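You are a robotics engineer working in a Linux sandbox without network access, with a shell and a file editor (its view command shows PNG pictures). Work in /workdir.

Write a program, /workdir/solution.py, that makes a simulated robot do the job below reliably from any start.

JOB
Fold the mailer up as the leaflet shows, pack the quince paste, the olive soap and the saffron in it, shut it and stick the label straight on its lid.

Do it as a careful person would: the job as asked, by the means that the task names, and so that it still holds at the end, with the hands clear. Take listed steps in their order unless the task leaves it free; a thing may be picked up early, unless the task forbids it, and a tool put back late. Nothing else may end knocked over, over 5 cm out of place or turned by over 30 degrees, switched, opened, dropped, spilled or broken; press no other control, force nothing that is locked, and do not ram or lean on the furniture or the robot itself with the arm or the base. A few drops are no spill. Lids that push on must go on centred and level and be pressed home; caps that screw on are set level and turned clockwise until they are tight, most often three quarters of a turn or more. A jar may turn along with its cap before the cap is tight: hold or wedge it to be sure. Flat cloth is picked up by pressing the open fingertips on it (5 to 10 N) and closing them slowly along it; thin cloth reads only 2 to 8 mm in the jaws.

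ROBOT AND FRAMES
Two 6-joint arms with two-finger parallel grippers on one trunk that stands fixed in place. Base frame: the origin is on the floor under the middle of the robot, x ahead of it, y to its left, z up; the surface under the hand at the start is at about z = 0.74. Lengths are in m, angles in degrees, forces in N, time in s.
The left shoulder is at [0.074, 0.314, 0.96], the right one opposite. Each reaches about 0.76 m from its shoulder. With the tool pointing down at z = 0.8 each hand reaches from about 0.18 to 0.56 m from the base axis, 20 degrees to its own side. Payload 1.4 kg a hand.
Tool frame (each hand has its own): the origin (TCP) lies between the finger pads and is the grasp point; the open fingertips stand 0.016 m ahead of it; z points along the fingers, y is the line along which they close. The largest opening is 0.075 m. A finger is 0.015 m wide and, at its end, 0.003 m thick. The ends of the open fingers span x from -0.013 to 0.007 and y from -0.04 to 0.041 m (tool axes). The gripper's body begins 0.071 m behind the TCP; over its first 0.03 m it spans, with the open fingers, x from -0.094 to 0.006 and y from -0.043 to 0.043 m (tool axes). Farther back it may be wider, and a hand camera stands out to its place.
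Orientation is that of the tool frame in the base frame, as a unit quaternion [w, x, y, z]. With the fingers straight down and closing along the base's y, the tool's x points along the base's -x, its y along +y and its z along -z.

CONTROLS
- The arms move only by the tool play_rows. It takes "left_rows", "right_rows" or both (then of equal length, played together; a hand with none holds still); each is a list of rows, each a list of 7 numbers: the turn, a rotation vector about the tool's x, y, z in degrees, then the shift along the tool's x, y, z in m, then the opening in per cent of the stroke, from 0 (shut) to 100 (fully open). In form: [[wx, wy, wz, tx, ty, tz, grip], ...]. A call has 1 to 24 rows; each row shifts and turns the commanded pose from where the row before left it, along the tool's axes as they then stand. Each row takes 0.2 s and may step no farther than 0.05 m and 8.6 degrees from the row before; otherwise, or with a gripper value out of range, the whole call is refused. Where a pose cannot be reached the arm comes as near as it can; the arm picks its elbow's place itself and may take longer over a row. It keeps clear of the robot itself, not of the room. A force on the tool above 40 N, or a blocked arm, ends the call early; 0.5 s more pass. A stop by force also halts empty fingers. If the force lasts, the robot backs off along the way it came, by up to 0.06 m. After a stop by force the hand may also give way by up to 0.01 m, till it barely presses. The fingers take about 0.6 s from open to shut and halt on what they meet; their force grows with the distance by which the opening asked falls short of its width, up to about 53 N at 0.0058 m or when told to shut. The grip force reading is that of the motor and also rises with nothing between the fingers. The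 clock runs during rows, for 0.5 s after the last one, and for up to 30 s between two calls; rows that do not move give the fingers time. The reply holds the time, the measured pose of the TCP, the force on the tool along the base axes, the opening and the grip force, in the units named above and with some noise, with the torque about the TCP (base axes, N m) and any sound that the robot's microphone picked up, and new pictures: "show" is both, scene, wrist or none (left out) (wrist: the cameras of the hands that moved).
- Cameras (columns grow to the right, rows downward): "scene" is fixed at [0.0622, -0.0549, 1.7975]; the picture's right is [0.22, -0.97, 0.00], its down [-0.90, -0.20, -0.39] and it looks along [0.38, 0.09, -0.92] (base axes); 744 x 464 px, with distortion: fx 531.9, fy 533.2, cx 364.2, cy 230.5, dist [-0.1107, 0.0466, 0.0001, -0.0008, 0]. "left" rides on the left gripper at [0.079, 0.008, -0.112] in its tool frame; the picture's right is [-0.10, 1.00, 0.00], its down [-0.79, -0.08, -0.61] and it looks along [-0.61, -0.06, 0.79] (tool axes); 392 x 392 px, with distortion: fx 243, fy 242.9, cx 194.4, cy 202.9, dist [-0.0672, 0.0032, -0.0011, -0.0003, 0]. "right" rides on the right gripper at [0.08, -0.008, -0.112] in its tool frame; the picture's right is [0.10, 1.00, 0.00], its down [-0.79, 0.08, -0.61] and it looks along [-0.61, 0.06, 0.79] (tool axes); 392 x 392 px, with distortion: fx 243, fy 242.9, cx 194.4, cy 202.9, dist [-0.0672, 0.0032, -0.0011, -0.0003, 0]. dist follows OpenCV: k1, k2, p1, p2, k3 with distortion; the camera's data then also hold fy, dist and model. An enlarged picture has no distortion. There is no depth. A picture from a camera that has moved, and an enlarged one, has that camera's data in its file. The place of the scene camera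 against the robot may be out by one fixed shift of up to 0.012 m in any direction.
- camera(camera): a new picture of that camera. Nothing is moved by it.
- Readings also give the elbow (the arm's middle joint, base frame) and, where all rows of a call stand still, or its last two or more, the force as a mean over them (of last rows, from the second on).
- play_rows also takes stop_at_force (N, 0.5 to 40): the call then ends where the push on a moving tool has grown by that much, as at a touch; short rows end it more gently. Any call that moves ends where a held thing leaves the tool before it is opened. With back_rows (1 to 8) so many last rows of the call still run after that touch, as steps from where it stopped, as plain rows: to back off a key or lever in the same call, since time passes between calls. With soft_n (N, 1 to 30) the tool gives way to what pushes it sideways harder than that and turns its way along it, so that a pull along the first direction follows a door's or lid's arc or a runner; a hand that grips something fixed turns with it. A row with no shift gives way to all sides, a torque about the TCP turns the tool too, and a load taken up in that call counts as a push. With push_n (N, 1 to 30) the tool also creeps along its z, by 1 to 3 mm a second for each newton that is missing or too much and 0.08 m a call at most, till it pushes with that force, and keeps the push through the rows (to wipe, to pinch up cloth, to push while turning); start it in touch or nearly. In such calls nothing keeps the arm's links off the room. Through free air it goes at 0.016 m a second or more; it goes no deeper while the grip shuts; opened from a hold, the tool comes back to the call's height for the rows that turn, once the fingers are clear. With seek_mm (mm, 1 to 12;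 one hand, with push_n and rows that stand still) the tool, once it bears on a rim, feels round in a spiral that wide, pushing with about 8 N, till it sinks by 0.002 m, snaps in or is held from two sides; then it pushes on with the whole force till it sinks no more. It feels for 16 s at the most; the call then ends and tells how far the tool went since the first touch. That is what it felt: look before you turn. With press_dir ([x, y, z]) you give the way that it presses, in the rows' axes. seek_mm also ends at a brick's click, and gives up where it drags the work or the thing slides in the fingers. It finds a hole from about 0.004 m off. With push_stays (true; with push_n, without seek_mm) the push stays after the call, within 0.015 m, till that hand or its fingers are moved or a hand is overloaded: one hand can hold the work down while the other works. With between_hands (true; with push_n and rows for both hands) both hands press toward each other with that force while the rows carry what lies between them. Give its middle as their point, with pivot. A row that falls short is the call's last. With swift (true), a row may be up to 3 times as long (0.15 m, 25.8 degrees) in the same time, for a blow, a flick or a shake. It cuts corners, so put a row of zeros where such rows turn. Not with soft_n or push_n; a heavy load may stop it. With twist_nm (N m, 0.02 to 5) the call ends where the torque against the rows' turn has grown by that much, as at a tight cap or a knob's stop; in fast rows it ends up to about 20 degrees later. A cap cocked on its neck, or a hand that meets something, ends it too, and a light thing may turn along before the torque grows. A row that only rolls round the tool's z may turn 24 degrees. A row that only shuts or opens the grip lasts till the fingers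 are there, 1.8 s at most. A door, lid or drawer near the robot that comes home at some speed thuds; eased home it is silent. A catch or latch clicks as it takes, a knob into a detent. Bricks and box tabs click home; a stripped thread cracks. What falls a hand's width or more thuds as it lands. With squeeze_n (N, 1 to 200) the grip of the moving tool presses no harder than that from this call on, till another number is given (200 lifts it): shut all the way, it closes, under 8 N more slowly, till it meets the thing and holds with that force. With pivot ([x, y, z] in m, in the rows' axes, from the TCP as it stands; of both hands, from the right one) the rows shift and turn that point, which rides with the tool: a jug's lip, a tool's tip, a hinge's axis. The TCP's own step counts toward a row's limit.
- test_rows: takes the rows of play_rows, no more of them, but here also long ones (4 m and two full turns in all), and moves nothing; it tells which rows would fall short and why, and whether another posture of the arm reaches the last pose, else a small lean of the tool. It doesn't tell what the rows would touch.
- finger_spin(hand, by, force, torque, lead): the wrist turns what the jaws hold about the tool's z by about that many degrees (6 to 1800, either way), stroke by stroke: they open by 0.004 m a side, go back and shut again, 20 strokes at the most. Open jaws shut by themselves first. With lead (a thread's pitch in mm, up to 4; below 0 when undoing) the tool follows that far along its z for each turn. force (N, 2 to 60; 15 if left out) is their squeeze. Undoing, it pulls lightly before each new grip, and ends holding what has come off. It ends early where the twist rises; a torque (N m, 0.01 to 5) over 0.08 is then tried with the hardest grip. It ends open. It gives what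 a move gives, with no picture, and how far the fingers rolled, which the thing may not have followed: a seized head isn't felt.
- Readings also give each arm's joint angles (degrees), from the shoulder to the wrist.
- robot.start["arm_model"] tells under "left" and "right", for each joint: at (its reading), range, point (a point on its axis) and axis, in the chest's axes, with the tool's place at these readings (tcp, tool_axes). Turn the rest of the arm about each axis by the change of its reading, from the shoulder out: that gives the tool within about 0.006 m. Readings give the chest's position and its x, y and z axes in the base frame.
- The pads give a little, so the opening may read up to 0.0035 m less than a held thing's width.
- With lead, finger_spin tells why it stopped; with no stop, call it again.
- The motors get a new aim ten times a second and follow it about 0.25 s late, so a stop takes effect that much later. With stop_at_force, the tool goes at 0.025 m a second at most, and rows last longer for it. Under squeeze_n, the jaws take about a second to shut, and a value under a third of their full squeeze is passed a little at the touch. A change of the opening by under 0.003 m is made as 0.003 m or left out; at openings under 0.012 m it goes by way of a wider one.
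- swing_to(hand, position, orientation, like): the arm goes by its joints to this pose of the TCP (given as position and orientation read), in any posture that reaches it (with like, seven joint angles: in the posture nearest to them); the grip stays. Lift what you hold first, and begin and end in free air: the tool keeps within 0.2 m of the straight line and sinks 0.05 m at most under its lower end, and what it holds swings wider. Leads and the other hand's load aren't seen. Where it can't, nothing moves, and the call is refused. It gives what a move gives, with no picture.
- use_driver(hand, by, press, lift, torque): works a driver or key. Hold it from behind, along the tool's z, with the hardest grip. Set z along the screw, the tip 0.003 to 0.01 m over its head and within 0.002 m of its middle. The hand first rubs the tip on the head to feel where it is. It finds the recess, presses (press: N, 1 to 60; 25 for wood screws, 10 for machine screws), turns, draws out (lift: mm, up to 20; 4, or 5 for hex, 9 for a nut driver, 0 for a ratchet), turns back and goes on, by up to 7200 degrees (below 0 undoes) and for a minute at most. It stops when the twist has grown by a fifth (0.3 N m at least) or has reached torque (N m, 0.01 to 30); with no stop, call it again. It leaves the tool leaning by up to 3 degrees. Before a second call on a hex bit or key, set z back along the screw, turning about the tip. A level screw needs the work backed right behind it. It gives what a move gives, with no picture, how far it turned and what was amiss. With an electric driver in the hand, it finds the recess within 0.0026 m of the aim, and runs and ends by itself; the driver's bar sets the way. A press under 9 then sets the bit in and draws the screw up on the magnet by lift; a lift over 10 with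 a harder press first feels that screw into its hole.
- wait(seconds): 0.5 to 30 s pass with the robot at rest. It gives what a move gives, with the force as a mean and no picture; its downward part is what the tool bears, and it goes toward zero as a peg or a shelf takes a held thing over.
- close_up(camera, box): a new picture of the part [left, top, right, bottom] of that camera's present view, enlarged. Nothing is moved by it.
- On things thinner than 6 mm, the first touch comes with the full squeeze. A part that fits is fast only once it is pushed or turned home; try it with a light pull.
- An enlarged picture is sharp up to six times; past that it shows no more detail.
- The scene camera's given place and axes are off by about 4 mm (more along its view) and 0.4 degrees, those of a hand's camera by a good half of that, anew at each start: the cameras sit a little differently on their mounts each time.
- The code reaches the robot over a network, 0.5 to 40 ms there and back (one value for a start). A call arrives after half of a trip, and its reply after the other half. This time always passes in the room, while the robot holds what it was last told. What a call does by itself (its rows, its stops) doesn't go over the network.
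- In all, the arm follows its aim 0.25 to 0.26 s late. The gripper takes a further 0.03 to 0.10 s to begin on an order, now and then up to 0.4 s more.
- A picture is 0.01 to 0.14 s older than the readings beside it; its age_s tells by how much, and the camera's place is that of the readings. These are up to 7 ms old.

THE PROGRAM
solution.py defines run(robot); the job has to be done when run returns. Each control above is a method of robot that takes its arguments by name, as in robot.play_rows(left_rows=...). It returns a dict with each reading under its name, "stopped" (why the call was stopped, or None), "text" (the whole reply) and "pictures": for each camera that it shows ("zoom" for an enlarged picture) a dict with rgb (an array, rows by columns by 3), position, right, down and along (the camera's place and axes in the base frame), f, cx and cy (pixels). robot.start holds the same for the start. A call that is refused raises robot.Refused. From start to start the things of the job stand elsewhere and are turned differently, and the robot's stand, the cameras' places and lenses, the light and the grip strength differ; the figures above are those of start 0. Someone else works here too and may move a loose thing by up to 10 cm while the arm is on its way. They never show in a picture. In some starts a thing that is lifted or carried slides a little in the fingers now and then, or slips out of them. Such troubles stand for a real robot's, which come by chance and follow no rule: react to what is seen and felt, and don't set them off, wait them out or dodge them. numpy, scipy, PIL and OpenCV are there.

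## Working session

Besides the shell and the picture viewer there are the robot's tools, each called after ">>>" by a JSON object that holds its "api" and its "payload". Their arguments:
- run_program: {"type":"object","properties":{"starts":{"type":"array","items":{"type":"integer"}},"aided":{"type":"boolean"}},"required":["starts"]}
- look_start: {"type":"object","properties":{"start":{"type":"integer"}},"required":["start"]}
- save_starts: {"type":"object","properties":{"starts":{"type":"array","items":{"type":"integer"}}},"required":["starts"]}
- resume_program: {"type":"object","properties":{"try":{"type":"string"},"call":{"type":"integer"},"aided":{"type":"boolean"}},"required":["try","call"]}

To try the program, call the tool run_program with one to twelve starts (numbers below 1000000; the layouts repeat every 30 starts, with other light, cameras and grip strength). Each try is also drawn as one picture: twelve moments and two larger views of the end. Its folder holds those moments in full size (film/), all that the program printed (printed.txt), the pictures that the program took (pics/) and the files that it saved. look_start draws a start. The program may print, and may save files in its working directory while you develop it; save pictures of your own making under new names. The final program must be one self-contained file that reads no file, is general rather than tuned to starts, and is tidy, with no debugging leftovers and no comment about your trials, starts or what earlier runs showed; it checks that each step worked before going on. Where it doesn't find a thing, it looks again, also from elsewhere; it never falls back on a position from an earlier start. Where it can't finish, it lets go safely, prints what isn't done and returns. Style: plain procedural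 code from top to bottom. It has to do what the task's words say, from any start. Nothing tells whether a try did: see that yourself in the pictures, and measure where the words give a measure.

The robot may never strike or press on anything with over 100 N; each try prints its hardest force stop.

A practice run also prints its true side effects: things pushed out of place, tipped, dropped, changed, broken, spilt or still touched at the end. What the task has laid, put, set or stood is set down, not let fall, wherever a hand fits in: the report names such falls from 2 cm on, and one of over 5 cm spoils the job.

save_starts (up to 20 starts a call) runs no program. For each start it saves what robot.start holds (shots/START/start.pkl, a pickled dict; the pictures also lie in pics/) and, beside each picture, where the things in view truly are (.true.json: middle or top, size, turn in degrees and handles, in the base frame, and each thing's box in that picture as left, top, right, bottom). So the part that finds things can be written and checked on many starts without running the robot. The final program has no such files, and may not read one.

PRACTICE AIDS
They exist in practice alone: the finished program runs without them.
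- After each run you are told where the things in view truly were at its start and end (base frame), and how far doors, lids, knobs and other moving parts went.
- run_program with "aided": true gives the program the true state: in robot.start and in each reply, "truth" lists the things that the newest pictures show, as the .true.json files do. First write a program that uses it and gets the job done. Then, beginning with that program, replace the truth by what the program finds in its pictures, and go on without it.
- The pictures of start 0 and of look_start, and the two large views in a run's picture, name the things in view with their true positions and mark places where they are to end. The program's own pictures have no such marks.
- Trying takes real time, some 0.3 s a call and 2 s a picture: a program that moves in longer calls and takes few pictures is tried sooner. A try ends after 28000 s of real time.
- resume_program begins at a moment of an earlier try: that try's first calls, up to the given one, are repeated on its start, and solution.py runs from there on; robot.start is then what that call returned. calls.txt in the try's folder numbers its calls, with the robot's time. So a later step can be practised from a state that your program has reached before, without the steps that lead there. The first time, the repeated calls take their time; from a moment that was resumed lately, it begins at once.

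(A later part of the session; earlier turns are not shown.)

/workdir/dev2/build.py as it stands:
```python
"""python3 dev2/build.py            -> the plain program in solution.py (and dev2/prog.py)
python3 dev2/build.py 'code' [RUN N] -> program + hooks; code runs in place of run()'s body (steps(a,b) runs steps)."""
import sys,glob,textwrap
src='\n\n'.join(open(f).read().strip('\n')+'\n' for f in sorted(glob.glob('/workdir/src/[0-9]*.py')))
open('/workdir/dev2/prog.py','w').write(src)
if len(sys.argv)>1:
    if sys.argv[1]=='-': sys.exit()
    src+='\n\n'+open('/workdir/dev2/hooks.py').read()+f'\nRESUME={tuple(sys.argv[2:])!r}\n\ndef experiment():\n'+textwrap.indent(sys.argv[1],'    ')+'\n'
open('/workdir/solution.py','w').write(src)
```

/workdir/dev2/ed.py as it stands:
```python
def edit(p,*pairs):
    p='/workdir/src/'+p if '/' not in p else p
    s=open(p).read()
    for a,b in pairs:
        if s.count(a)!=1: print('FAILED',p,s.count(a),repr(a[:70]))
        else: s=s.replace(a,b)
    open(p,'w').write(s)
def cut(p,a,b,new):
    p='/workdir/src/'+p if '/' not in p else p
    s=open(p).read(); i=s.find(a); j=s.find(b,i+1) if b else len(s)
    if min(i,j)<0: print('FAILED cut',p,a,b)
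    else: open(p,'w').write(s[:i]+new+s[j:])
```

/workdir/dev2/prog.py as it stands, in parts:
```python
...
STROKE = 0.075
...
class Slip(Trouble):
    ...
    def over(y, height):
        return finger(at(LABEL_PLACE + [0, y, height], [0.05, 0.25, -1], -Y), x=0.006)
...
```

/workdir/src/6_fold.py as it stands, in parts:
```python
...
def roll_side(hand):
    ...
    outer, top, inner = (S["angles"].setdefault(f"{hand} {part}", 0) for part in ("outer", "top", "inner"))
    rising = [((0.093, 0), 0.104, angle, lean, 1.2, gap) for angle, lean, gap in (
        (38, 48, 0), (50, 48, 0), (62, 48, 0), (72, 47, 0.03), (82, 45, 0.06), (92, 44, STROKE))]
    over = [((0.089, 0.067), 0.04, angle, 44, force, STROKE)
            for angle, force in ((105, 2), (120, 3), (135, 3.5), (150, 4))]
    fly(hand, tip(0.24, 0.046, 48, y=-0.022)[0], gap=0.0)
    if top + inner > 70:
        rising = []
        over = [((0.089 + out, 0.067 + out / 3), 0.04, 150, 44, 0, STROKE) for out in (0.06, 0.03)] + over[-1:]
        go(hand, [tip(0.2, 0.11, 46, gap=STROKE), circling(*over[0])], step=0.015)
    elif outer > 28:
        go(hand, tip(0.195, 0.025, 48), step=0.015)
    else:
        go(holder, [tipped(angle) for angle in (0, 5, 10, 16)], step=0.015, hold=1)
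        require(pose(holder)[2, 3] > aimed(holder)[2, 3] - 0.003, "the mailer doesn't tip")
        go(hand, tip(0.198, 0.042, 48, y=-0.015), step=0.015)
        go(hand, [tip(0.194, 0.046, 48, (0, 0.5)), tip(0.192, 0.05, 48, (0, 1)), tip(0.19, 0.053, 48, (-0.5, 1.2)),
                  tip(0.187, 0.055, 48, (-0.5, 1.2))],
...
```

>>> {"api": "resume_program", "payload": {"try": "105_start67", "call": 736, "aided": true}}

```text
start 67: the program ran to its end; ended at 948 s after 160 calls; force stops 0; side effects: parcel front is still touched; picture: runs/106_start67/film.png
truly, at the start (base frame, m): mailer middle [0.353, 0.085, 0.741], turned -142.0 degrees; quince paste middle [0.298, 0.398, 0.749], turned 37.0 degrees; mailer inside top [0.355, 0.082, 0.743], turned -142.0 degrees; olive soap middle [0.278, 0.495, 0.749], turned 162.0 degrees; saffron middle [0.318, -0.183, 0.748], turned 162.0 degrees; label middle [0.498, -0.23, 0.815], turned -95.0 degrees; mailer right back ear middle [0.314, -0.052, 0.741], turned to 0.0 degrees (shut 90.0, open 0.0); mailer right outer wall middle [0.253, 0.009, 0.741], turned to -0.0 degrees (shut 90.0, open 0.0); mailer right wall top middle [0.225, -0.013, 0.741], turned to 0.0 degrees (shut 90.0, open 0.0); mailer right inner wall middle [0.197, -0.035, 0.741], turned to 0.0 degrees (shut 90.0, open 0.0); mailer right lid wing middle [0.373, -0.115, 0.741], turned to 0.0 degrees (shut 90.0, open 0.0); mailer right front ear middle [0.211, 0.083, 0.741], turned to -0.0 degrees (shut 90.0, open 0.0); mailer back wall middle [0.406, 0.017, 0.741], turned to -0.0 degrees (shut 90.0, open 0.0); mailer lid middle [0.457, -0.051, 0.741], turned to -0.0 degrees (shut 90.0, open 0.0); mailer front wall middle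 [0.3, 0.154, 0.741], turned to 0.0 degrees (shut 90.0, open 0.0); mailer left front ear middle [0.391, 0.222, 0.741], turned to -0.0 degrees (shut 90.0, open 0.0)
truly, at the end (base frame, m): mailer middle [0.439, 0.138, 0.75], turned -99.0 degrees; quince paste middle [0.386, 0.49, 0.749], turned 32.0 degrees; mailer inside top [0.443, 0.137, 0.751], turned -99.0 degrees; olive soap middle [0.278, 0.495, 0.749], turned 162.0 degrees; saffron middle [0.318, -0.183, 0.748], turned 162.0 degrees; label middle [0.498, -0.23, 0.815], turned -95.0 degrees; mailer left front ear middle [0.377, 0.251, 0.77], turned to -65.0 degrees (shut 90.0, open 0.0); mailer front wall middle [0.383, 0.15, 0.782], turned to 85.1 degrees (shut 90.0, open 0.0); mailer left outer wall middle [0.458, 0.262, 0.741], turned to 5.2 degrees (shut 90.0, open 0.0); mailer left wall top middle [0.463, 0.298, 0.742], turned to 1.2 degrees (shut 90.0, open 0.0); mailer back wall middle [0.492, 0.133, 0.782], turned to 91.3 degrees (shut 90.0, open 0.0); mailer left back ear middle [0.521, 0.24, 0.771], turned to -30.4 degrees (shut 90.0, open 0.0); mailer right inner wall middle [0.416, -0.008, 0.842], turned to 23.7 degrees (shut 90.0, open 0.0); mailer left lid wing middle [0.517, 0.243, 0.857], turned to 0.0 degrees (shut 90.0, open 0.0); mailer left inner wall middle [0.469, 0.332, 0.743], turned to 1.2 degrees (shut 90.0, open 0.0); mailer lid middle [0.501, 0.139, 0.866], turned to -11.3 degrees (shut 90.0, open 0.0)
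truly, parts that move: mailer right back ear turns from 90 (shut) to 0 (open) degrees: 0 at the start, -69.7 to 147.8 on the way, 89.5 at the end; mailer right outer wall turns from 90 (shut) to 0 (open) degrees: -0 at the start, -0 to 90.4 on the way, 39.7 at the end; mailer right wall top turns from 90 (shut) to 0 (open) degrees: 0 at the start, -0.9 to 71.3 on the way, 12.4 at the end; mailer right inner wall turns from 90 (shut) to 0 (open) degrees: 0 at the start, 0 to 120.1 on the way, 23.7 at the end; mailer right lid wing turns from 90 (shut) to 0 (open) degrees: 0 at the start, 0 to 2.1 on the way, 0.1 at the end; mailer right front ear turns from 90 (shut) to 0 (open) degrees: -0 at the start, -69.1 to 141.8 on the way, 89.5 at the end; mailer back wall turns from 90 (shut) to 0 (open) degrees: -0 at the start, -0.1 to 158.6 on the way, 91.3 at the end; mailer lid turns from 90 (shut) to 0 (open) degrees: -0 at the start, -28.9 to 6.8 on the way, -11.3 at the end
```

```bash
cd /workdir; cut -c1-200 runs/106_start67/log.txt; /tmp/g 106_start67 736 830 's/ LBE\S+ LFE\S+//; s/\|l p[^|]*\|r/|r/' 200
```

```text
.stand_back_wall_up(right) @736-742 806s M(419,149,-97.8) t0 mine[-1.4,-2.5,-0.2] ba91 fr88 LBE-32 LFE-34 li-12 RBE87 RFE85 RI71 RO51 RT39 tu14
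.roll_side(right) @742-776 825s M(418,149,-98.8) t6 mine[-1.5,-1.6,0.8] ba91 fr92 LBE-32 LFE-34 LO4 li-12 RBE122 RFE90 RI115 RO67 RT2 tu14
.latch_side(right) @776-891 TROUBLE the right side's tabs don't click M(431,138,-99.8) t5 mine[-10.3,-16.2,1.8] ba91 fr85 LBE-30 LFE-65 LO5 li-11 RBE90 RFE90 RI24 RO40 RT12 tu14
TROUBLE the right side's tabs don't click ['latch_side:1792']
== end @896 948s real 304s cpu 2s M(431,138,-99.8) t5 mine[-10.3,-16.2,1.8] ba91 fr85 LBE-30 LFE-65 LO5 li-11 RBE90 RFE90 RI24 RO40 RT12 tu14
738 stand_back_wall_up:1717 |r p[162,132,115] e[0,1,-1] F[2,-6,1] g0/39 |M(419,149,-97.8) t0 ba82 fr88 li-12 RBE84 RFE85 RI72 RO51 RT39 tu14
740 stand_back_wall_up:1718 |r p[128,78,119] e[1,0,-2] F[-1,4,-1] g0/38 |M(419,149,-97.8) t0 ba91 fr88 li-12 RBE87 RFE85 RI71 RO51 RT39 RW2 tu14
742 stand_back_wall_up:1719 |r p[163,133,117] e[1,2,1] F[-2,4,-2] g0/39 |M(419,149,-97.8) t0 ba91 fr88 li-12 RBE87 RFE85 RI71 RO51 RT39 tu14
744 roll_side:1747 |r p[192,75,83] e[1,1,0] F[-2,5,-2] g0/38 |M(419,149,-97.8) t0 ba91 fr88 li-12 RBE87 RFE85 RI71 RO49 RT39 tu14
746 roll_side:1747 |r p[227,6,55] e[0,2,0] F[-1,3,-1] g0/39 |M(419,149,-97.8) t0 ba91 fr88 li-12 RBE87 RFE85 RI71 RO49 RT39 tu14
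748 roll_side:1747 |r p[239,-22,45] e[-1,0,-1] F[-2,2,-2] g0/38 |M(419,149,-97.8) t0 ba91 fr88 li-12 RBE87 RFE85 RI71 RO49 RT39 tu14
750 roll_side:1751 |r p[228,-6,76] e[-2,0,1] F[0,0,-4] g56 |M(419,149,-97.8) t0 ba91 fr88 li-12 RBE87 RFE85 RI71 RO49 RT39 tu14
752 roll_side:1751 |r p[197,-3,82] e[-1,-1,-1] F[2,-2,0] g75 |M(419,149,-97.8) t0 ba91 fr88 li-12 RBE87 RFE85 RI71 RO49 RT39 tu14
754 roll_side:1751 |r p[155,-4,80] e[-1,-1,-2] F[2,-2,2] g75 |M(419,149,-97.8) t0 ba91 fr88 li-12 RBE87 RFE85 RI71 RO49 RT39 tu14
756 roll_side:1751 |r p[140,-2,81] e[-2,1,-1] F[2,-4,1] g75 |M(419,149,-97.8) t0 ba91 fr88 li-12 RBE87 RFE85 RI71 RO49 RT39 tu14
758 roll_side:1763 |r p[132,-4,76] e[0,-1,-3] F[3,-2,1] g75 |M(419,149,-97.8) t0 ba91 fr88 li-12 RBE87 RFE85 RI71 RO49 RT39 tu14
760 roll_side:1763 |r p[117,-5,72] e[0,-2,-2] F[2,-2,1] g75 |M(419,149,-97.8) t0 ba91 fr88 li-12 RBE87 RFE85 RI71 RO49 RT39 tu14
762 roll_side:1763 |r p[103,-6,63] e[1,-3,-6] F[3,-3,2] g75 |M(419,149,-97.8) t0 ba91 fr88 li-12 RBE87 RFE85 RI71 RO50 RT39 tu14
764 roll_side:1763 |r p[90,-12,50] e[3,-9,-14] F[5,-4,1] g75 |M(419,149,-97.8) t0 ba91 fr88 li-12 RBE87 RFE85 RI71 RO51 RT39 tu14
766 roll_side:1763 |r p[88,-14,44] e[6,-11,-18] F[1,-3,2] g75 |M(419,149,-97.8) t0 ba91 fr88 li-12 RBE87 RFE85 RI71 RO51 RT39 tu14
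768 roll_side:1764 |r p[83,-12,35] e[11,-7,-18] F[4,-1,3] g64/4 |M(419,149,-97.8) t0 ba91 fr88 li-12 RBE87 RFE85 RI88 RO52 RT32 tu14
770 roll_side:1764 |r p[77,-18,26] e[7,-10,-17] F[3,-2,1] g64 |M(419,149,-97.8) t0 ba90 fr88 li-12 RBE86 RFE85 RI81 RO50 RT31 tu14
772 roll_side:1764 |r p[78,-19,22] e[6,-11,-14] F[5,-1,3] g59/38 |M(418,149,-97.8) t4 ba90 fr92 li-12 RBE87 RFE88 RI116 RO58 tu14
774 roll_side:1764 |r p[77,-22,21] e[2,-14,-9] F[9,-1,3] g59/50 |M(417,148,-98.8) t5 ba90 fr93 li-12 RBE108 RFE89 RI117 RO65 tu14
776 roll_side:1764 |r p[76,-19,27] e[-3,-11,1] F[9,-2,3] g60/50 |M(418,149,-98.8) t6 ba91 fr92 LO4 li-12 RBE122 RFE90 RI115 RO67 RT2 tu14
778 latch_side:1780 |r p[78,-14,25] e[2,-6,11] F[13,-2,8] g60/50 |M(419,150,-97.8) t6 ba92 fr92 LO4 li-12 RBE144 RFE89 RI111 RO70 RT6 tu14
781 latch_side:1788 |r p[78,-14,24] e[-1,-6,9] F[-1,1,2] g60/50 |M(419,150,-97.8) t6 ba92 fr92 LO4 li-12 RBE144 RFE89 RI110 RO71 RT6 tu14
783 latch_side:1788 |r p[78,-14,23] e[-3,-6,8] F[-2,2,1] g60/50 |M(419,150,-97.8) t5 ba92 fr92 LO4 li-12 RBE143 RFE89 RI110 RO71 RT6 tu14
785 latch_side:1788 |r p[78,-13,22] e[-4,-5,7] F[-1,1,2] g60/51 |M(419,150,-97.8) t5 ba92 fr92 LO3 li-12 RBE143 RFE89 RI110 RO71 RT6 tu14
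787 latch_side:1788 |r p[78,-13,22] e[-6,-5,7] F[-3,2,1] g60/50 |M(419,150,-97.8) t5 ba92 fr92 LO3 li-12 RBE143 RFE89 RI110 RO71 RT6 tu14
789 latch_side:1788 |r p[78,-13,21] e[-8,-5,6] F[-3,2,1] g60/50 |M(419,150,-97.8) t5 ba92 fr92 LO3 li-12 RBE143 RFE89 RI110 RO71 RT6 tu14
791 latch_side:1788 |r p[78,-13,20] e[-9,-5,5] F[-4,2,0] g60/50 |M(419,150,-97.8) t5 ba92 fr92 LO3 li-12 RBE89 RFE89 RI110 RO71 RT6 tu14
793 latch_side:1788 |r p[80,-13,20] e[-10,-5,3] F[-7,2,-1] g60/50 |M(418,150,-98.8) t5 ba92 fr92 LO3 li-12 RBE89 RFE89 RI110 RO71 RT6 tu14
795 latch_side:1788 |r p[82,-12,24] e[-6,-4,-10] F[-2,2,-7] g60/50 |M(418,147,-98.8) t5 ba92 fr92 LO4 li-12 RBE89 RFE89 RI110 RO71 RT6 tu14
797 latch_side:1788 |r p[86,-13,14] e[-4,-5,-4] F[-2,-1,5] g62/7 |M(417,146,-98.8) t4 ba92 fr92 li-12 RBE89 RFE89 RI104 RO70 RT13 tu14
799 latch_side:1788 |r p[85,-12,14] e[-4,-4,-3] F[2,-1,-2] g61/48 |M(418,147,-98.8) t4 ba92 fr92 li-12 RBE89 RFE89 RI107 RO70 RT10 tu14
801 latch_side:1788 |r p[87,-13,19] e[-1,-5,-15] F[-1,1,-7] g61/48 |M(417,144,-98.8) t5 ba92 fr92 LO2 li-12 RBE89 RFE89 RI107 RO71 RT10 tu14
803 latch_side:1788 |r p[92,-13,14] e[2,-5,-4] F[4,-2,4] g62/5 |M(417,144,-98.8) t4 ba92 fr92 LO2 li-12 RBE89 RFE89 RI97 RO72 RT20 tu14
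805 latch_side:1788 |r p[93,-11,12] e[4,-3,-5] F[-4,3,-2] g61/48 |M(417,145,-98.8) t5 ba92 fr92 li-12 RBE89 RFE89 RI100 RO67 RT16 tu14
807 latch_side:1788 |r p[89,-12,16] e[1,-4,-18] F[-2,0,-8] g61/48 |M(417,145,-97.8) t4 ba92 fr92 LO2 li-12 RBE89 RFE89 RI100 RO70 RT13 tu14
809 latch_side:1788 |r p[92,-13,12] e[2,-5,-6] F[1,0,6] g62/8 |M(417,145,-98.8) t4 ba92 fr92 li-12 RBE89 RFE89 RI96 RO67 RT18 tu14
811 latch_side:1788 |r p[92,-11,12] e[2,-3,-5] F[1,-3,-3] g62/48 |M(417,145,-97.8) t5 ba92 fr93 li-12 RBE89 RFE89 RI98 RO67 RT15 tu14
813 latch_side:1788 |r p[88,-12,19] e[0,-4,-15] F[0,1,-9] g61/48 |M(417,144,-97.8) t5 ba92 fr93 LO2 li-12 RBE89 RFE89 RI98 RO70 RT11 tu14
815 latch_side:1788 |r p[97,-14,12] e[7,-6,-6] F[7,-3,5] g62/6 |M(417,145,-97.8) t4 ba92 fr92 li-12 RBE89 RFE89 RI93 RO68 RT23 tu14
817 latch_side:1788 |r p[96,-13,13] e[7,-5,-4] F[-3,1,-2] g61/48 |M(417,145,-97.8) t5 ba92 fr93 li-12 RBE88 RFE89 RI95 RO64 RT19 tu14
819 latch_side:1788 |r p[90,-13,18] e[2,-5,-16] F[-4,2,-9] g61/48 |M(417,145,-97.8) t5 ba92 fr93 li-12 RBE89 RFE89 RI94 RO68 RT14 tu14
821 latch_side:1788 |r p[101,-12,9] e[11,-4,-9] F[2,0,5] g62/7 |M(417,145,-98.8) t2 ba92 fr90 li-12 RBE88 RFE87 RI90 RO58 RT28 tu14
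823 latch_side:1788 |r p[96,-11,12] e[6,-3,-5] F[0,0,-3] g61/48 |M(417,145,-97.8) t3 ba92 fr91 li-12 RBE88 RFE88 RI93 RO64 RT19 tu14
825 latch_side:1788 |r p[90,-10,17] e[3,-2,-17] F[-1,1,-7] g61/48 |M(417,145,-97.8) t3 ba92 fr91 li-12 RBE89 RFE88 RI93 RO68 RT14 tu14
827 latch_side:1788 |r p[103,-11,11] e[13,-3,-7] F[6,0,5] g61/5 |M(417,145,-98.8) t1 ba92 fr89 li-12 RBE88 RFE87 RI87 RO63 RT31 tu14
829 latch_side:1788 |r p[98,-9,15] e[8,-1,-2] F[-4,2,-2] g61/47 |M(417,145,-97.8) t2 ba92 fr90 li-12 RBE88 RFE88 RI89 RO63 RT20 tu14
```

```bash
cd /workdir && cat > /tmp/e.py <<'EOF'
import sys; sys.path.insert(0,'/workdir/dev2')
from ed import *
edit('6_fold.py',
('''        over = [((0.089 + out, 0.067 + out / 3), 0.04, 150, 44, 0, STROKE) for out in (0.06, 0.03)] + over[-1:]
''','''        over = [((0.088 + out, 0.067 + out / 3), 0.04, 162, 44, 0, gap, back)
                for out, gap, back in ((0.06, STROKE, 0), (0.03, STROKE, 0), *[(0, 0.064, 1)] * 4)]
'''))
EOF
python3 /tmp/e.py; python3 dev2/build.py 'S["right"]["clicks"]=S["clicks"]; roll_side("right"); latch_side("right")' 105_start67 742
```

```text
(no output)
```

>>> {"api": "resume_program", "payload": {"try": "105_start67", "call": 742, "aided": true}}

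```text
start 67: the program ran to its end; ended at 938 s after 126 calls; force stops 0; side effects: parcel front is still touched; picture: runs/107_start67/film.png
truly, at the start (base frame, m): mailer middle [0.353, 0.085, 0.741], turned -142.0 degrees; quince paste middle [0.298, 0.398, 0.749], turned 37.0 degrees; mailer inside top [0.355, 0.082, 0.743], turned -142.0 degrees; olive soap middle [0.278, 0.495, 0.749], turned 162.0 degrees; saffron middle [0.318, -0.183, 0.748], turned 162.0 degrees; label middle [0.498, -0.23, 0.815], turned -95.0 degrees; mailer right back ear middle [0.314, -0.052, 0.741], turned to 0.0 degrees (shut 90.0, open 0.0); mailer right outer wall middle [0.253, 0.009, 0.741], turned to -0.0 degrees (shut 90.0, open 0.0); mailer right wall top middle [0.225, -0.013, 0.741], turned to 0.0 degrees (shut 90.0, open 0.0); mailer right inner wall middle [0.197, -0.035, 0.741], turned to 0.0 degrees (shut 90.0, open 0.0); mailer right lid wing middle [0.373, -0.115, 0.741], turned to 0.0 degrees (shut 90.0, open 0.0); mailer right front ear middle [0.211, 0.083, 0.741], turned to -0.0 degrees (shut 90.0, open 0.0); mailer back wall middle [0.406, 0.017, 0.741], turned to -0.0 degrees (shut 90.0, open 0.0); mailer lid middle [0.457, -0.051, 0.741], turned to -0.0 degrees (shut 90.0, open 0.0); mailer front wall middle [0.3, 0.154, 0.741], turned to 0.0 degrees (shut 90.0, open 0.0); mailer left front ear middle [0.391, 0.222, 0.741], turned to -0.0 degrees (shut 90.0, open 0.0)
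truly, at the end (base frame, m): mailer middle [0.427, 0.15, 0.742], turned -97.0 degrees; quince paste middle [0.386, 0.49, 0.749], turned 32.0 degrees; mailer inside top [0.431, 0.149, 0.743], turned -97.0 degrees; olive soap middle [0.278, 0.495, 0.749], turned 162.0 degrees; saffron middle [0.318, -0.183, 0.748], turned 162.0 degrees; label middle [0.498, -0.23, 0.815], turned -95.0 degrees; mailer left front ear middle [0.373, 0.267, 0.772], turned to -34.0 degrees (shut 90.0, open 0.0); mailer front wall middle [0.372, 0.157, 0.774], turned to 88.3 degrees (shut 90.0, open 0.0); mailer left outer wall middle [0.443, 0.275, 0.742], turned to 0.4 degrees (shut 90.0, open 0.0); mailer left wall top middle [0.447, 0.311, 0.742], turned to 1.2 degrees (shut 90.0, open 0.0); mailer back wall middle [0.481, 0.143, 0.774], turned to 89.5 degrees (shut 90.0, open 0.0); mailer left back ear middle [0.507, 0.251, 0.772], turned to -32.4 degrees (shut 90.0, open 0.0); mailer left lid wing middle [0.506, 0.247, 0.857], turned to 0.0 degrees (shut 90.0, open 0.0); mailer left inner wall middle [0.452, 0.346, 0.744], turned to 1.1 degrees (shut 90.0, open 0.0); mailer lid middle [0.493, 0.142, 0.858], turned to -13.0 degrees (shut 90.0, open 0.0); mailer right front ear middle [0.385, 0.063, 0.773], turned to 85.1 degrees (shut 90.0, open 0.0)
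truly, parts that move: mailer right back ear turns from 90 (shut) to 0 (open) degrees: 0 at the start, 0 to 90 on the way, 86.2 at the end; mailer right outer wall turns from 90 (shut) to 0 (open) degrees: -0 at the start, -0 to 90.4 on the way, 51.6 at the end; mailer right wall top turns from 90 (shut) to 0 (open) degrees: 0 at the start, 0 to 69 on the way, 39.2 at the end; mailer right inner wall turns from 90 (shut) to 0 (open) degrees: 0 at the start, 0 to 120.6 on the way, 72.4 at the end; mailer right lid wing turns from 90 (shut) to 0 (open) degrees: 0 at the start, -1.3 to 2.1 on the way, -1.3 at the end; mailer right front ear turns from 90 (shut) to 0 (open) degrees: -0 at the start, -0 to 90 on the way, 85.1 at the end; mailer back wall turns from 90 (shut) to 0 (open) degrees: -0 at the start, -0 to 90.9 on the way, 89.5 at the end; mailer lid turns from 90 (shut) to 0 (open) degrees: -0 at the start, -13 to -0 on the way, -13 at the end
```

```bash
cd /workdir; cut -c1-200 runs/107_start67/log.txt; /tmp/g 107_start67 742 800 's/ LBE\S+ LFE\S+//; s/\|l p[^|]*\|r/|r/; s/\|M\S+//' 200
```

```text
.roll_side(right) @742-760 822s M(420,150,-97.8) t0 mine[-0.3,-3.4,-0.2] ba91 fr88 LBE-32 LFE-34 li-12 RBE89 RFE89 RI103 RO88 RT52 tu14
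.latch_side(right) @760-863 TROUBLE the right side's tabs don't click M(419,150,-97.8) t0 mine[-0.4,-2.4,-0.2] ba90 fr88 LBE-32 LFE-34 li-13 RBE86 RFE85 RI72 RO52 RT39 tu14
TROUBLE the right side's tabs don't click ['latch_side:1793']
== end @868 938s real 313s cpu 2s M(419,150,-97.8) t0 mine[-0.4,-2.4,-0.2] ba90 fr88 LBE-32 LFE-34 li-13 RBE86 RFE85 RI72 RO52 RT39 tu14
744 roll_side:1747 |r p[240,-22,46] e[0,0,0] F[-1,3,-2] g0/39  t0 ba91 fr88 li-12 RBE87 RFE85 RI71 RO49 RT39 tu14
746 roll_side:1752 |r p[137,-4,74] e[0,-1,0] F[1,0,2] g75  t0 ba91 fr88 li-12 RBE87 RFE85 RI71 RO49 RT39 tu14
748 roll_side:1764 |r p[127,-5,70] e[0,-1,-1] F[3,-2,0] g75  t0 ba91 fr88 li-12 RBE87 RFE85 RI71 RO49 RT39 tu14
750 roll_side:1764 |r p[112,-3,66] e[0,0,0] F[2,-2,1] g75  t0 ba91 fr88 li-12 RBE87 RFE85 RI71 RO49 RT39 tu14
752 roll_side:1764 |r p[96,-2,61] e[0,1,-1] F[2,-2,2] g71  t0 ba91 fr88 li-12 RBE87 RFE86 RI71 RO57 RT39 tu14
754 roll_side:1764 |r p[81,1,60] e[2,5,1] F[6,-4,2] g65  t0 ba90 fr88 li-12 RBE89 RFE88 RI71 RO77 RT39 tu14
756 roll_side:1764 |r p[78,3,61] e[5,7,3] F[6,0,2] g65  t0 ba90 fr88 li-12 RBE89 RFE88 RI71 RO78 RT39 tu14
758 roll_side:1764 |r p[77,4,60] e[3,8,3] F[11,-5,5] g65  t0 ba90 fr88 li-12 RBE89 RFE88 RI71 RO81 RT39 tu14
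760 roll_side:1765 |r p[81,-11,21] e[2,-3,-6] F[4,-3,0] g34  t0 ba91 fr88 li-12 RBE89 RFE89 RI103 RO88 RT52 tu14
762 latch_side:1781 |r p[77,-12,10] e[1,-4,-4] F[0,0,0] g37/2  t0 ba91 fr88 li-12 RBE89 RFE89 RI102 RO88 RT53 tu14
765 latch_side:1789 |r p[81,-10,9] e[2,-2,-6] F[-4,2,-3] g29  t0 ba91 fr88 li-12 RBE89 RFE89 RI107 RO89 RT55 tu14
767 latch_side:1789 |r p[84,-9,11] e[3,-1,-4] F[-4,2,-2] g26  t0 ba91 fr88 li-12 RBE90 RFE89 RI109 RO89 RT56 tu14
769 latch_side:1789 |r p[85,-9,11] e[2,-1,-4] F[-4,2,-2] g24  t0 ba91 fr88 li-12 RBE90 RFE89 RI110 RO89 RT57 tu14
771 latch_side:1789 |r p[86,-9,12] e[2,-1,-3] F[-8,3,-3] g21  t0 ba91 fr88 li-12 RBE90 RFE90 RI112 RO90 RT58 tu14
773 latch_side:1789 |r p[88,-9,11] e[2,-1,-4] F[-4,1,-3] g17  t0 ba91 fr88 li-12 RBE90 RFE90 RI114 RO90 RT59 tu14
775 latch_side:1789 |r p[89,-9,11] e[2,-1,-4] F[-4,2,-2] g14  t0 ba91 fr88 li-12 RBE90 RFE90 RI116 RO90 RT60 tu14
777 latch_side:1789 |r p[92,-9,12] e[2,-1,-5] F[-4,0,0] g9/27  t0 ba91 fr88 li-12 RBE90 RFE90 RI119 RO90 RT61 tu14
779 latch_side:1789 |r p[89,-8,29] e[1,0,-5] F[-2,1,-4] g14  t0 ba91 fr88 li-12 RBE90 RFE90 RI116 RO90 RT58 tu14
781 latch_side:1789 |r p[90,-8,29] e[1,0,11] F[-2,-1,13] g8/32  t0 ba91 fr88 li-12 RBE90 RFE90 RI119 RO90 RT61 tu14
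783 latch_side:1789 |r p[91,-7,29] e[1,1,12] F[4,-3,1] g8/32  t0 ba91 fr88 li-12 RBE90 RFE90 RI119 RO90 RT61 tu14
785 latch_side:1789 |r p[89,-7,30] e[1,1,-4] F[0,0,-2] g12  t0 ba91 fr89 li-12 RBE90 RFE90 RI115 RO90 RT60 tu14
787 latch_side:1789 |r p[91,-8,31] e[1,0,13] F[6,-3,10] g12/7  t0 ba91 fr88 li-12 RBE90 RFE90 RI116 RO90 RT64 tu14
789 latch_side:1789 |r p[90,-6,30] e[0,2,13] F[-4,1,3] g8/47  t0 ba91 fr88 li-12 RBE90 RFE90 RI120 RO90 RT59 tu14
791 latch_side:1789 |r p[88,-7,30] e[0,1,-4] F[-1,0,-2] g14  t0 ba90 fr88 li-12 RBE90 RFE90 RI113 RO90 RT60 tu14
793 latch_side:1789 |r p[90,-7,31] e[1,1,13] F[-1,0,13] g9/22  t0 ba90 fr88 li-12 RBE90 RFE90 RI118 RO90 RT62 tu14
795 latch_side:1789 |r p[90,-7,30] e[1,1,13] F[3,-2,3] g9/22  t0 ba90 fr88 li-12 RBE90 RFE90 RI118 RO90 RT62 tu14
797 latch_side:1789 |r p[88,-7,29] e[0,1,-5] F[0,0,-3] g14  t0 ba90 fr88 li-12 RBE90 RFE90 RI113 RO90 RT60 tu14
799 latch_side:1789 |r p[90,-7,31] e[1,1,13] F[5,-2,9] g12/6  t0 ba90 fr88 li-12 RBE90 RFE90 RI118 RO90 RT62 tu14
```

```bash
cd /workdir && grep -h "^.roll_side(right" runs/10[235]_*/log.txt | sed -E 's/.* (ba[0-9]+) .*(RI[0-9]+) .*(RT[0-9]+).*/\1,\2,\3/' | cut -c1-20 | tr '\n' ' '; echo; grep -h "^.roll_side(left" runs/10[235]_*/log.txt | sed -E 's/.* (ba[0-9]+) .*(LI[0-9]+) .*(LT[0-9]+).*/\1,\2,\3/' | tr '\n' ' '; echo; grep -h -A1 "^.push_ear" runs/10[235]_*/log.txt | grep -oE "\*[RL][BF]E[-0-9]+/[-0-9]+" | sed 's/\*//' | sort | tr '\n' ' '
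```

```text
ba86,RI48,RT98 ba88,RI47,RT99 ba87,RI51,RT99 ba88,RI49,RT99 ba85,RI54,RT96 ba87,RI48,RT99 ba87,RI50,RT99 ba86,RI46,RT99 ba88,RI48,RT99 ba84,RI58,RT91 ba86,RI53,RT97 ba86,RI47,RT99 ba88,RI56,RT98 ba88,RI50,RT99 ba86,RI42,RT99 ba86,RI50,RT99 ba85,RI51,RT95 ba85,RI53,RT96 ba87,RI49,RT99 ba87,RI48,RT99 ba89,RI52,RT99 ba85,RI63,RT97 ba88,RI49,RT99 ba88,RI44,RT99 ba87,RI49,RT99 ba86,RI46,RT99 ba86,RI50,RT99 .roll_side(right) @4 ba82,RI79,RT71 .roll_side(right) @7 ba85,RI56,RT93 ba85,RI56,RT94 ba86,RI51,RT99 ba85,RI55,RT96 ba89,RI46,RT100 ba85,RI55,RT96 ba89,RI52,RT99 
ba89,LI51,LT99 ba89,LI53,LT99 ba89,LI49,LT99 ba89,LI52,LT99 ba89,LI51,LT99 ba89,LI52,LT99 ba89,LI53,LT99 ba89,LI55,LT99 ba89,LI50,LT99 ba89,LI50,LT99 ba89,LI53,LT99 ba89,LI50,LT99 ba89,LI52,LT98 ba89,LI52,LT99 ba89,LI48,LT99 ba89,LI50,LT99 ba89,LI53,LT99 ba89,LI48,LT99 ba88,LI55,LT98 ba89,LI49,LT99 ba90,LI51,LT98 ba89,LI53,LT99 ba89,LI50,LT99 ba89,LI49,LT99 ba89,LI50,LT99 ba89,LI47,LT99 ba89,LI53,LT99 ba89,LI53,LT99 ba89,LI49,LT99 ba89,LI50,LT99 ba89,LI50,LT99 ba89,LI51,LT99 ba89,LI52,LT99 ba89,LI54,LT99 
LBE100/97 LBE101/98 LBE101/98 LBE101/98 LBE102/96 LBE87/87 LBE88/87 LBE89/86 LBE89/87 LBE89/89 LBE90/89 LBE91/88 LBE91/89 LBE92/90 LBE92/90 LBE93/90 LBE93/90 LBE93/92 LBE94/91 LBE94/91 LBE94/92 LBE94/92 LBE95/92 LBE95/92 LBE95/93 LBE95/94 LBE96/94 LBE97/96 LBE98/94 LBE98/95 LBE98/96 LBE99/95 LBE99/95 LBE99/96 LFE77/81 LFE78/80 LFE78/81 LFE78/82 LFE80/81 LFE81/80 LFE81/81 LFE82/80 LFE82/80 LFE82/81 LFE83/79 LFE83/80 LFE83/80 LFE83/81 LFE83/81 LFE83/81 LFE83/81 LFE83/82 LFE84/80 LFE84/80 LFE84/81 LFE84/81 LFE84/81 LFE84/81 LFE84/81 LFE84/82 LFE84/82 LFE85/80 LFE85/81 LFE85/81 LFE85/82 LFE87/81 LFE90/81 LFE91/82 RBE73/78 RBE77/82 RBE78/79 RBE78/80 RBE78/81 RBE79/79 RBE79/80 RBE79/80 RBE79/80 RBE79/81 RBE79/81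 RBE79/82 RBE80/80 RBE80/80 RBE80/81 RBE80/82 RBE80/84 RBE81/83 RBE81/83 RBE81/84 RBE82/81 RBE82/82 RBE82/85 RBE82/85 RBE84/84 RBE84/85 RBE84/85 RBE84/85 RBE84/86 RBE85/82 RBE85/83 RBE86/86 RBE88/86 RBE88/86 RBE88/88 RFE73/80 RFE75/78 RFE75/80 RFE76/80 RFE77/79 RFE77/80 RFE77/80 RFE77/80 RFE77/80 RFE77/80 RFE78/79 RFE78/80 RFE78/80 RFE79/79 RFE79/80 RFE79/81 RFE80/78 RFE80/78 RFE80/79 RFE80/79 RFE80/80 RFE80/80 RFE80/81 RFE81/80 RFE81/80 RFE81/80 RFE81/81 RFE82/79 RFE82/80 RFE82/80 RFE82/81 RFE82/81 RFE84/79 RFE84/80 RFE88/80 
```

```bash
cd /workdir; ls; wc -l src/*.py; awk 'length>120' src/*.py | head
```

```text
dev
dev2
pics
runs
shots
solution.py
src
src_086
src_102
src_105
start0
  205 src/1_geometry.py
  340 src/2_motion.py
  414 src/3_vision.py
  159 src/4_fit.py
  232 src/5_goods.py
  463 src/6_fold.py
  263 src/7_close.py
   70 src/8_run.py
 2146 total
```

```bash
cd /workdir; cat dev2/build.py; cat src/8_run.py
```

```text
"""python3 dev2/build.py            -> the plain program in solution.py (and dev2/prog.py)
python3 dev2/build.py 'code' [RUN N] -> program + hooks; code runs in place of run()'s body (steps(a,b) runs steps)."""
import sys,glob,textwrap
src='\n\n'.join(open(f).read().strip('\n')+'\n' for f in sorted(glob.glob('/workdir/src/[0-9]*.py')))
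open('/workdir/dev2/prog.py','w').write(src)
if len(sys.argv)>1:
    if sys.argv[1]=='-': sys.exit()
    src+='\n\n'+open('/workdir/dev2/hooks.py').read()+f'\nRESUME={tuple(sys.argv[2:])!r}\n\ndef experiment():\n'+textwrap.indent(sys.argv[1],'    ')+'\n'
open('/workdir/solution.py','w').write(src)
# ---------------------------------------------------------------- the job

STEPS = [(survey, "find the mailer"),
         (clear_table, "clear the place of work"),
         (lay_out, "lay the blank out"),
         (lift_flaps, "break the first creases"),
         (fold_back_wall, "fold the back wall"),
         (fold_front_wall, "fold the front wall"),
         (turn_to_robot, "turn the mailer"),
         (fold_right_side, "fold the right side"),
         (fold_left_side, "fold the left side"),
         (pack_cartons, "pack the cartons"),
         (fold_wings, "fold the wings"),
         (shut_lid, "shut the lid"),
         (stick_label, "stick the label on")]


def retreat(hand):
    """Brings a hand up over the mailer's height and out to its own side."""
    T = aimed(hand)
    spot = np.clip(T[:2, 3], (0.27, -0.4), (0.42, 0.5))
    highs = [frame(P[:3, :3], [*spot, TABLE + height])
             for height in (0.27, 0.23, 0.19) for P in (T, standby(hand), parked(hand))]
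    fly(hand, [high for high in highs if best_joints(hand, high)[1] < 1][:1] + [parked(hand)], hold=1)


def withdraw():
    """Takes all force off, lets go of everything and brings the hands well clear of the mailer."""
    if S["load"]:
        put_back(S["load"])
    for hand in sorted(HANDS, key=lambda hand: bool(S["held"]) and hand == S["held"][0]):
        T, gap = pose(hand), min(opening(hand) + 0.014, STROKE)
        start_afresh(hand)
        for move in (lambda: settle(hand), lambda: go(hand, T, gap=gap, hold=2, squeeze_n=200),
                     lambda: go(hand, backed(T, 0.06), step=0.015), lambda: retreat(hand)):
            try:
                move()
            except Trouble as trouble:
                print(f"The {hand} hand is hindered: {trouble}.")
    S.update(held=None, load=None)


def take_stock():
    """Looks afresh at a mailer that is partly folded."""
    if S["angles"]:
        stand_by()
        see({name: S["angles"][name] for name in loose_creases()})


def attempt(step, tries=3):
    """Runs a step, and again from where things stand if it fails; tells whether it is done."""
    for again in range(tries):
        try:
            if again:
                take_stock()
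            step()
            return True
        except Trouble as trouble:
            print(f"Trouble: {trouble}.")
            withdraw()
    return False


def run(robot):
    begin(robot)
    for k, (step, _) in enumerate(STEPS):
        if not attempt(step):
            print(f"Not done: {', '.join(name for _, name in STEPS[k:])}.")
            return
    print("The mailer is folded, packed, shut and labelled.")
```

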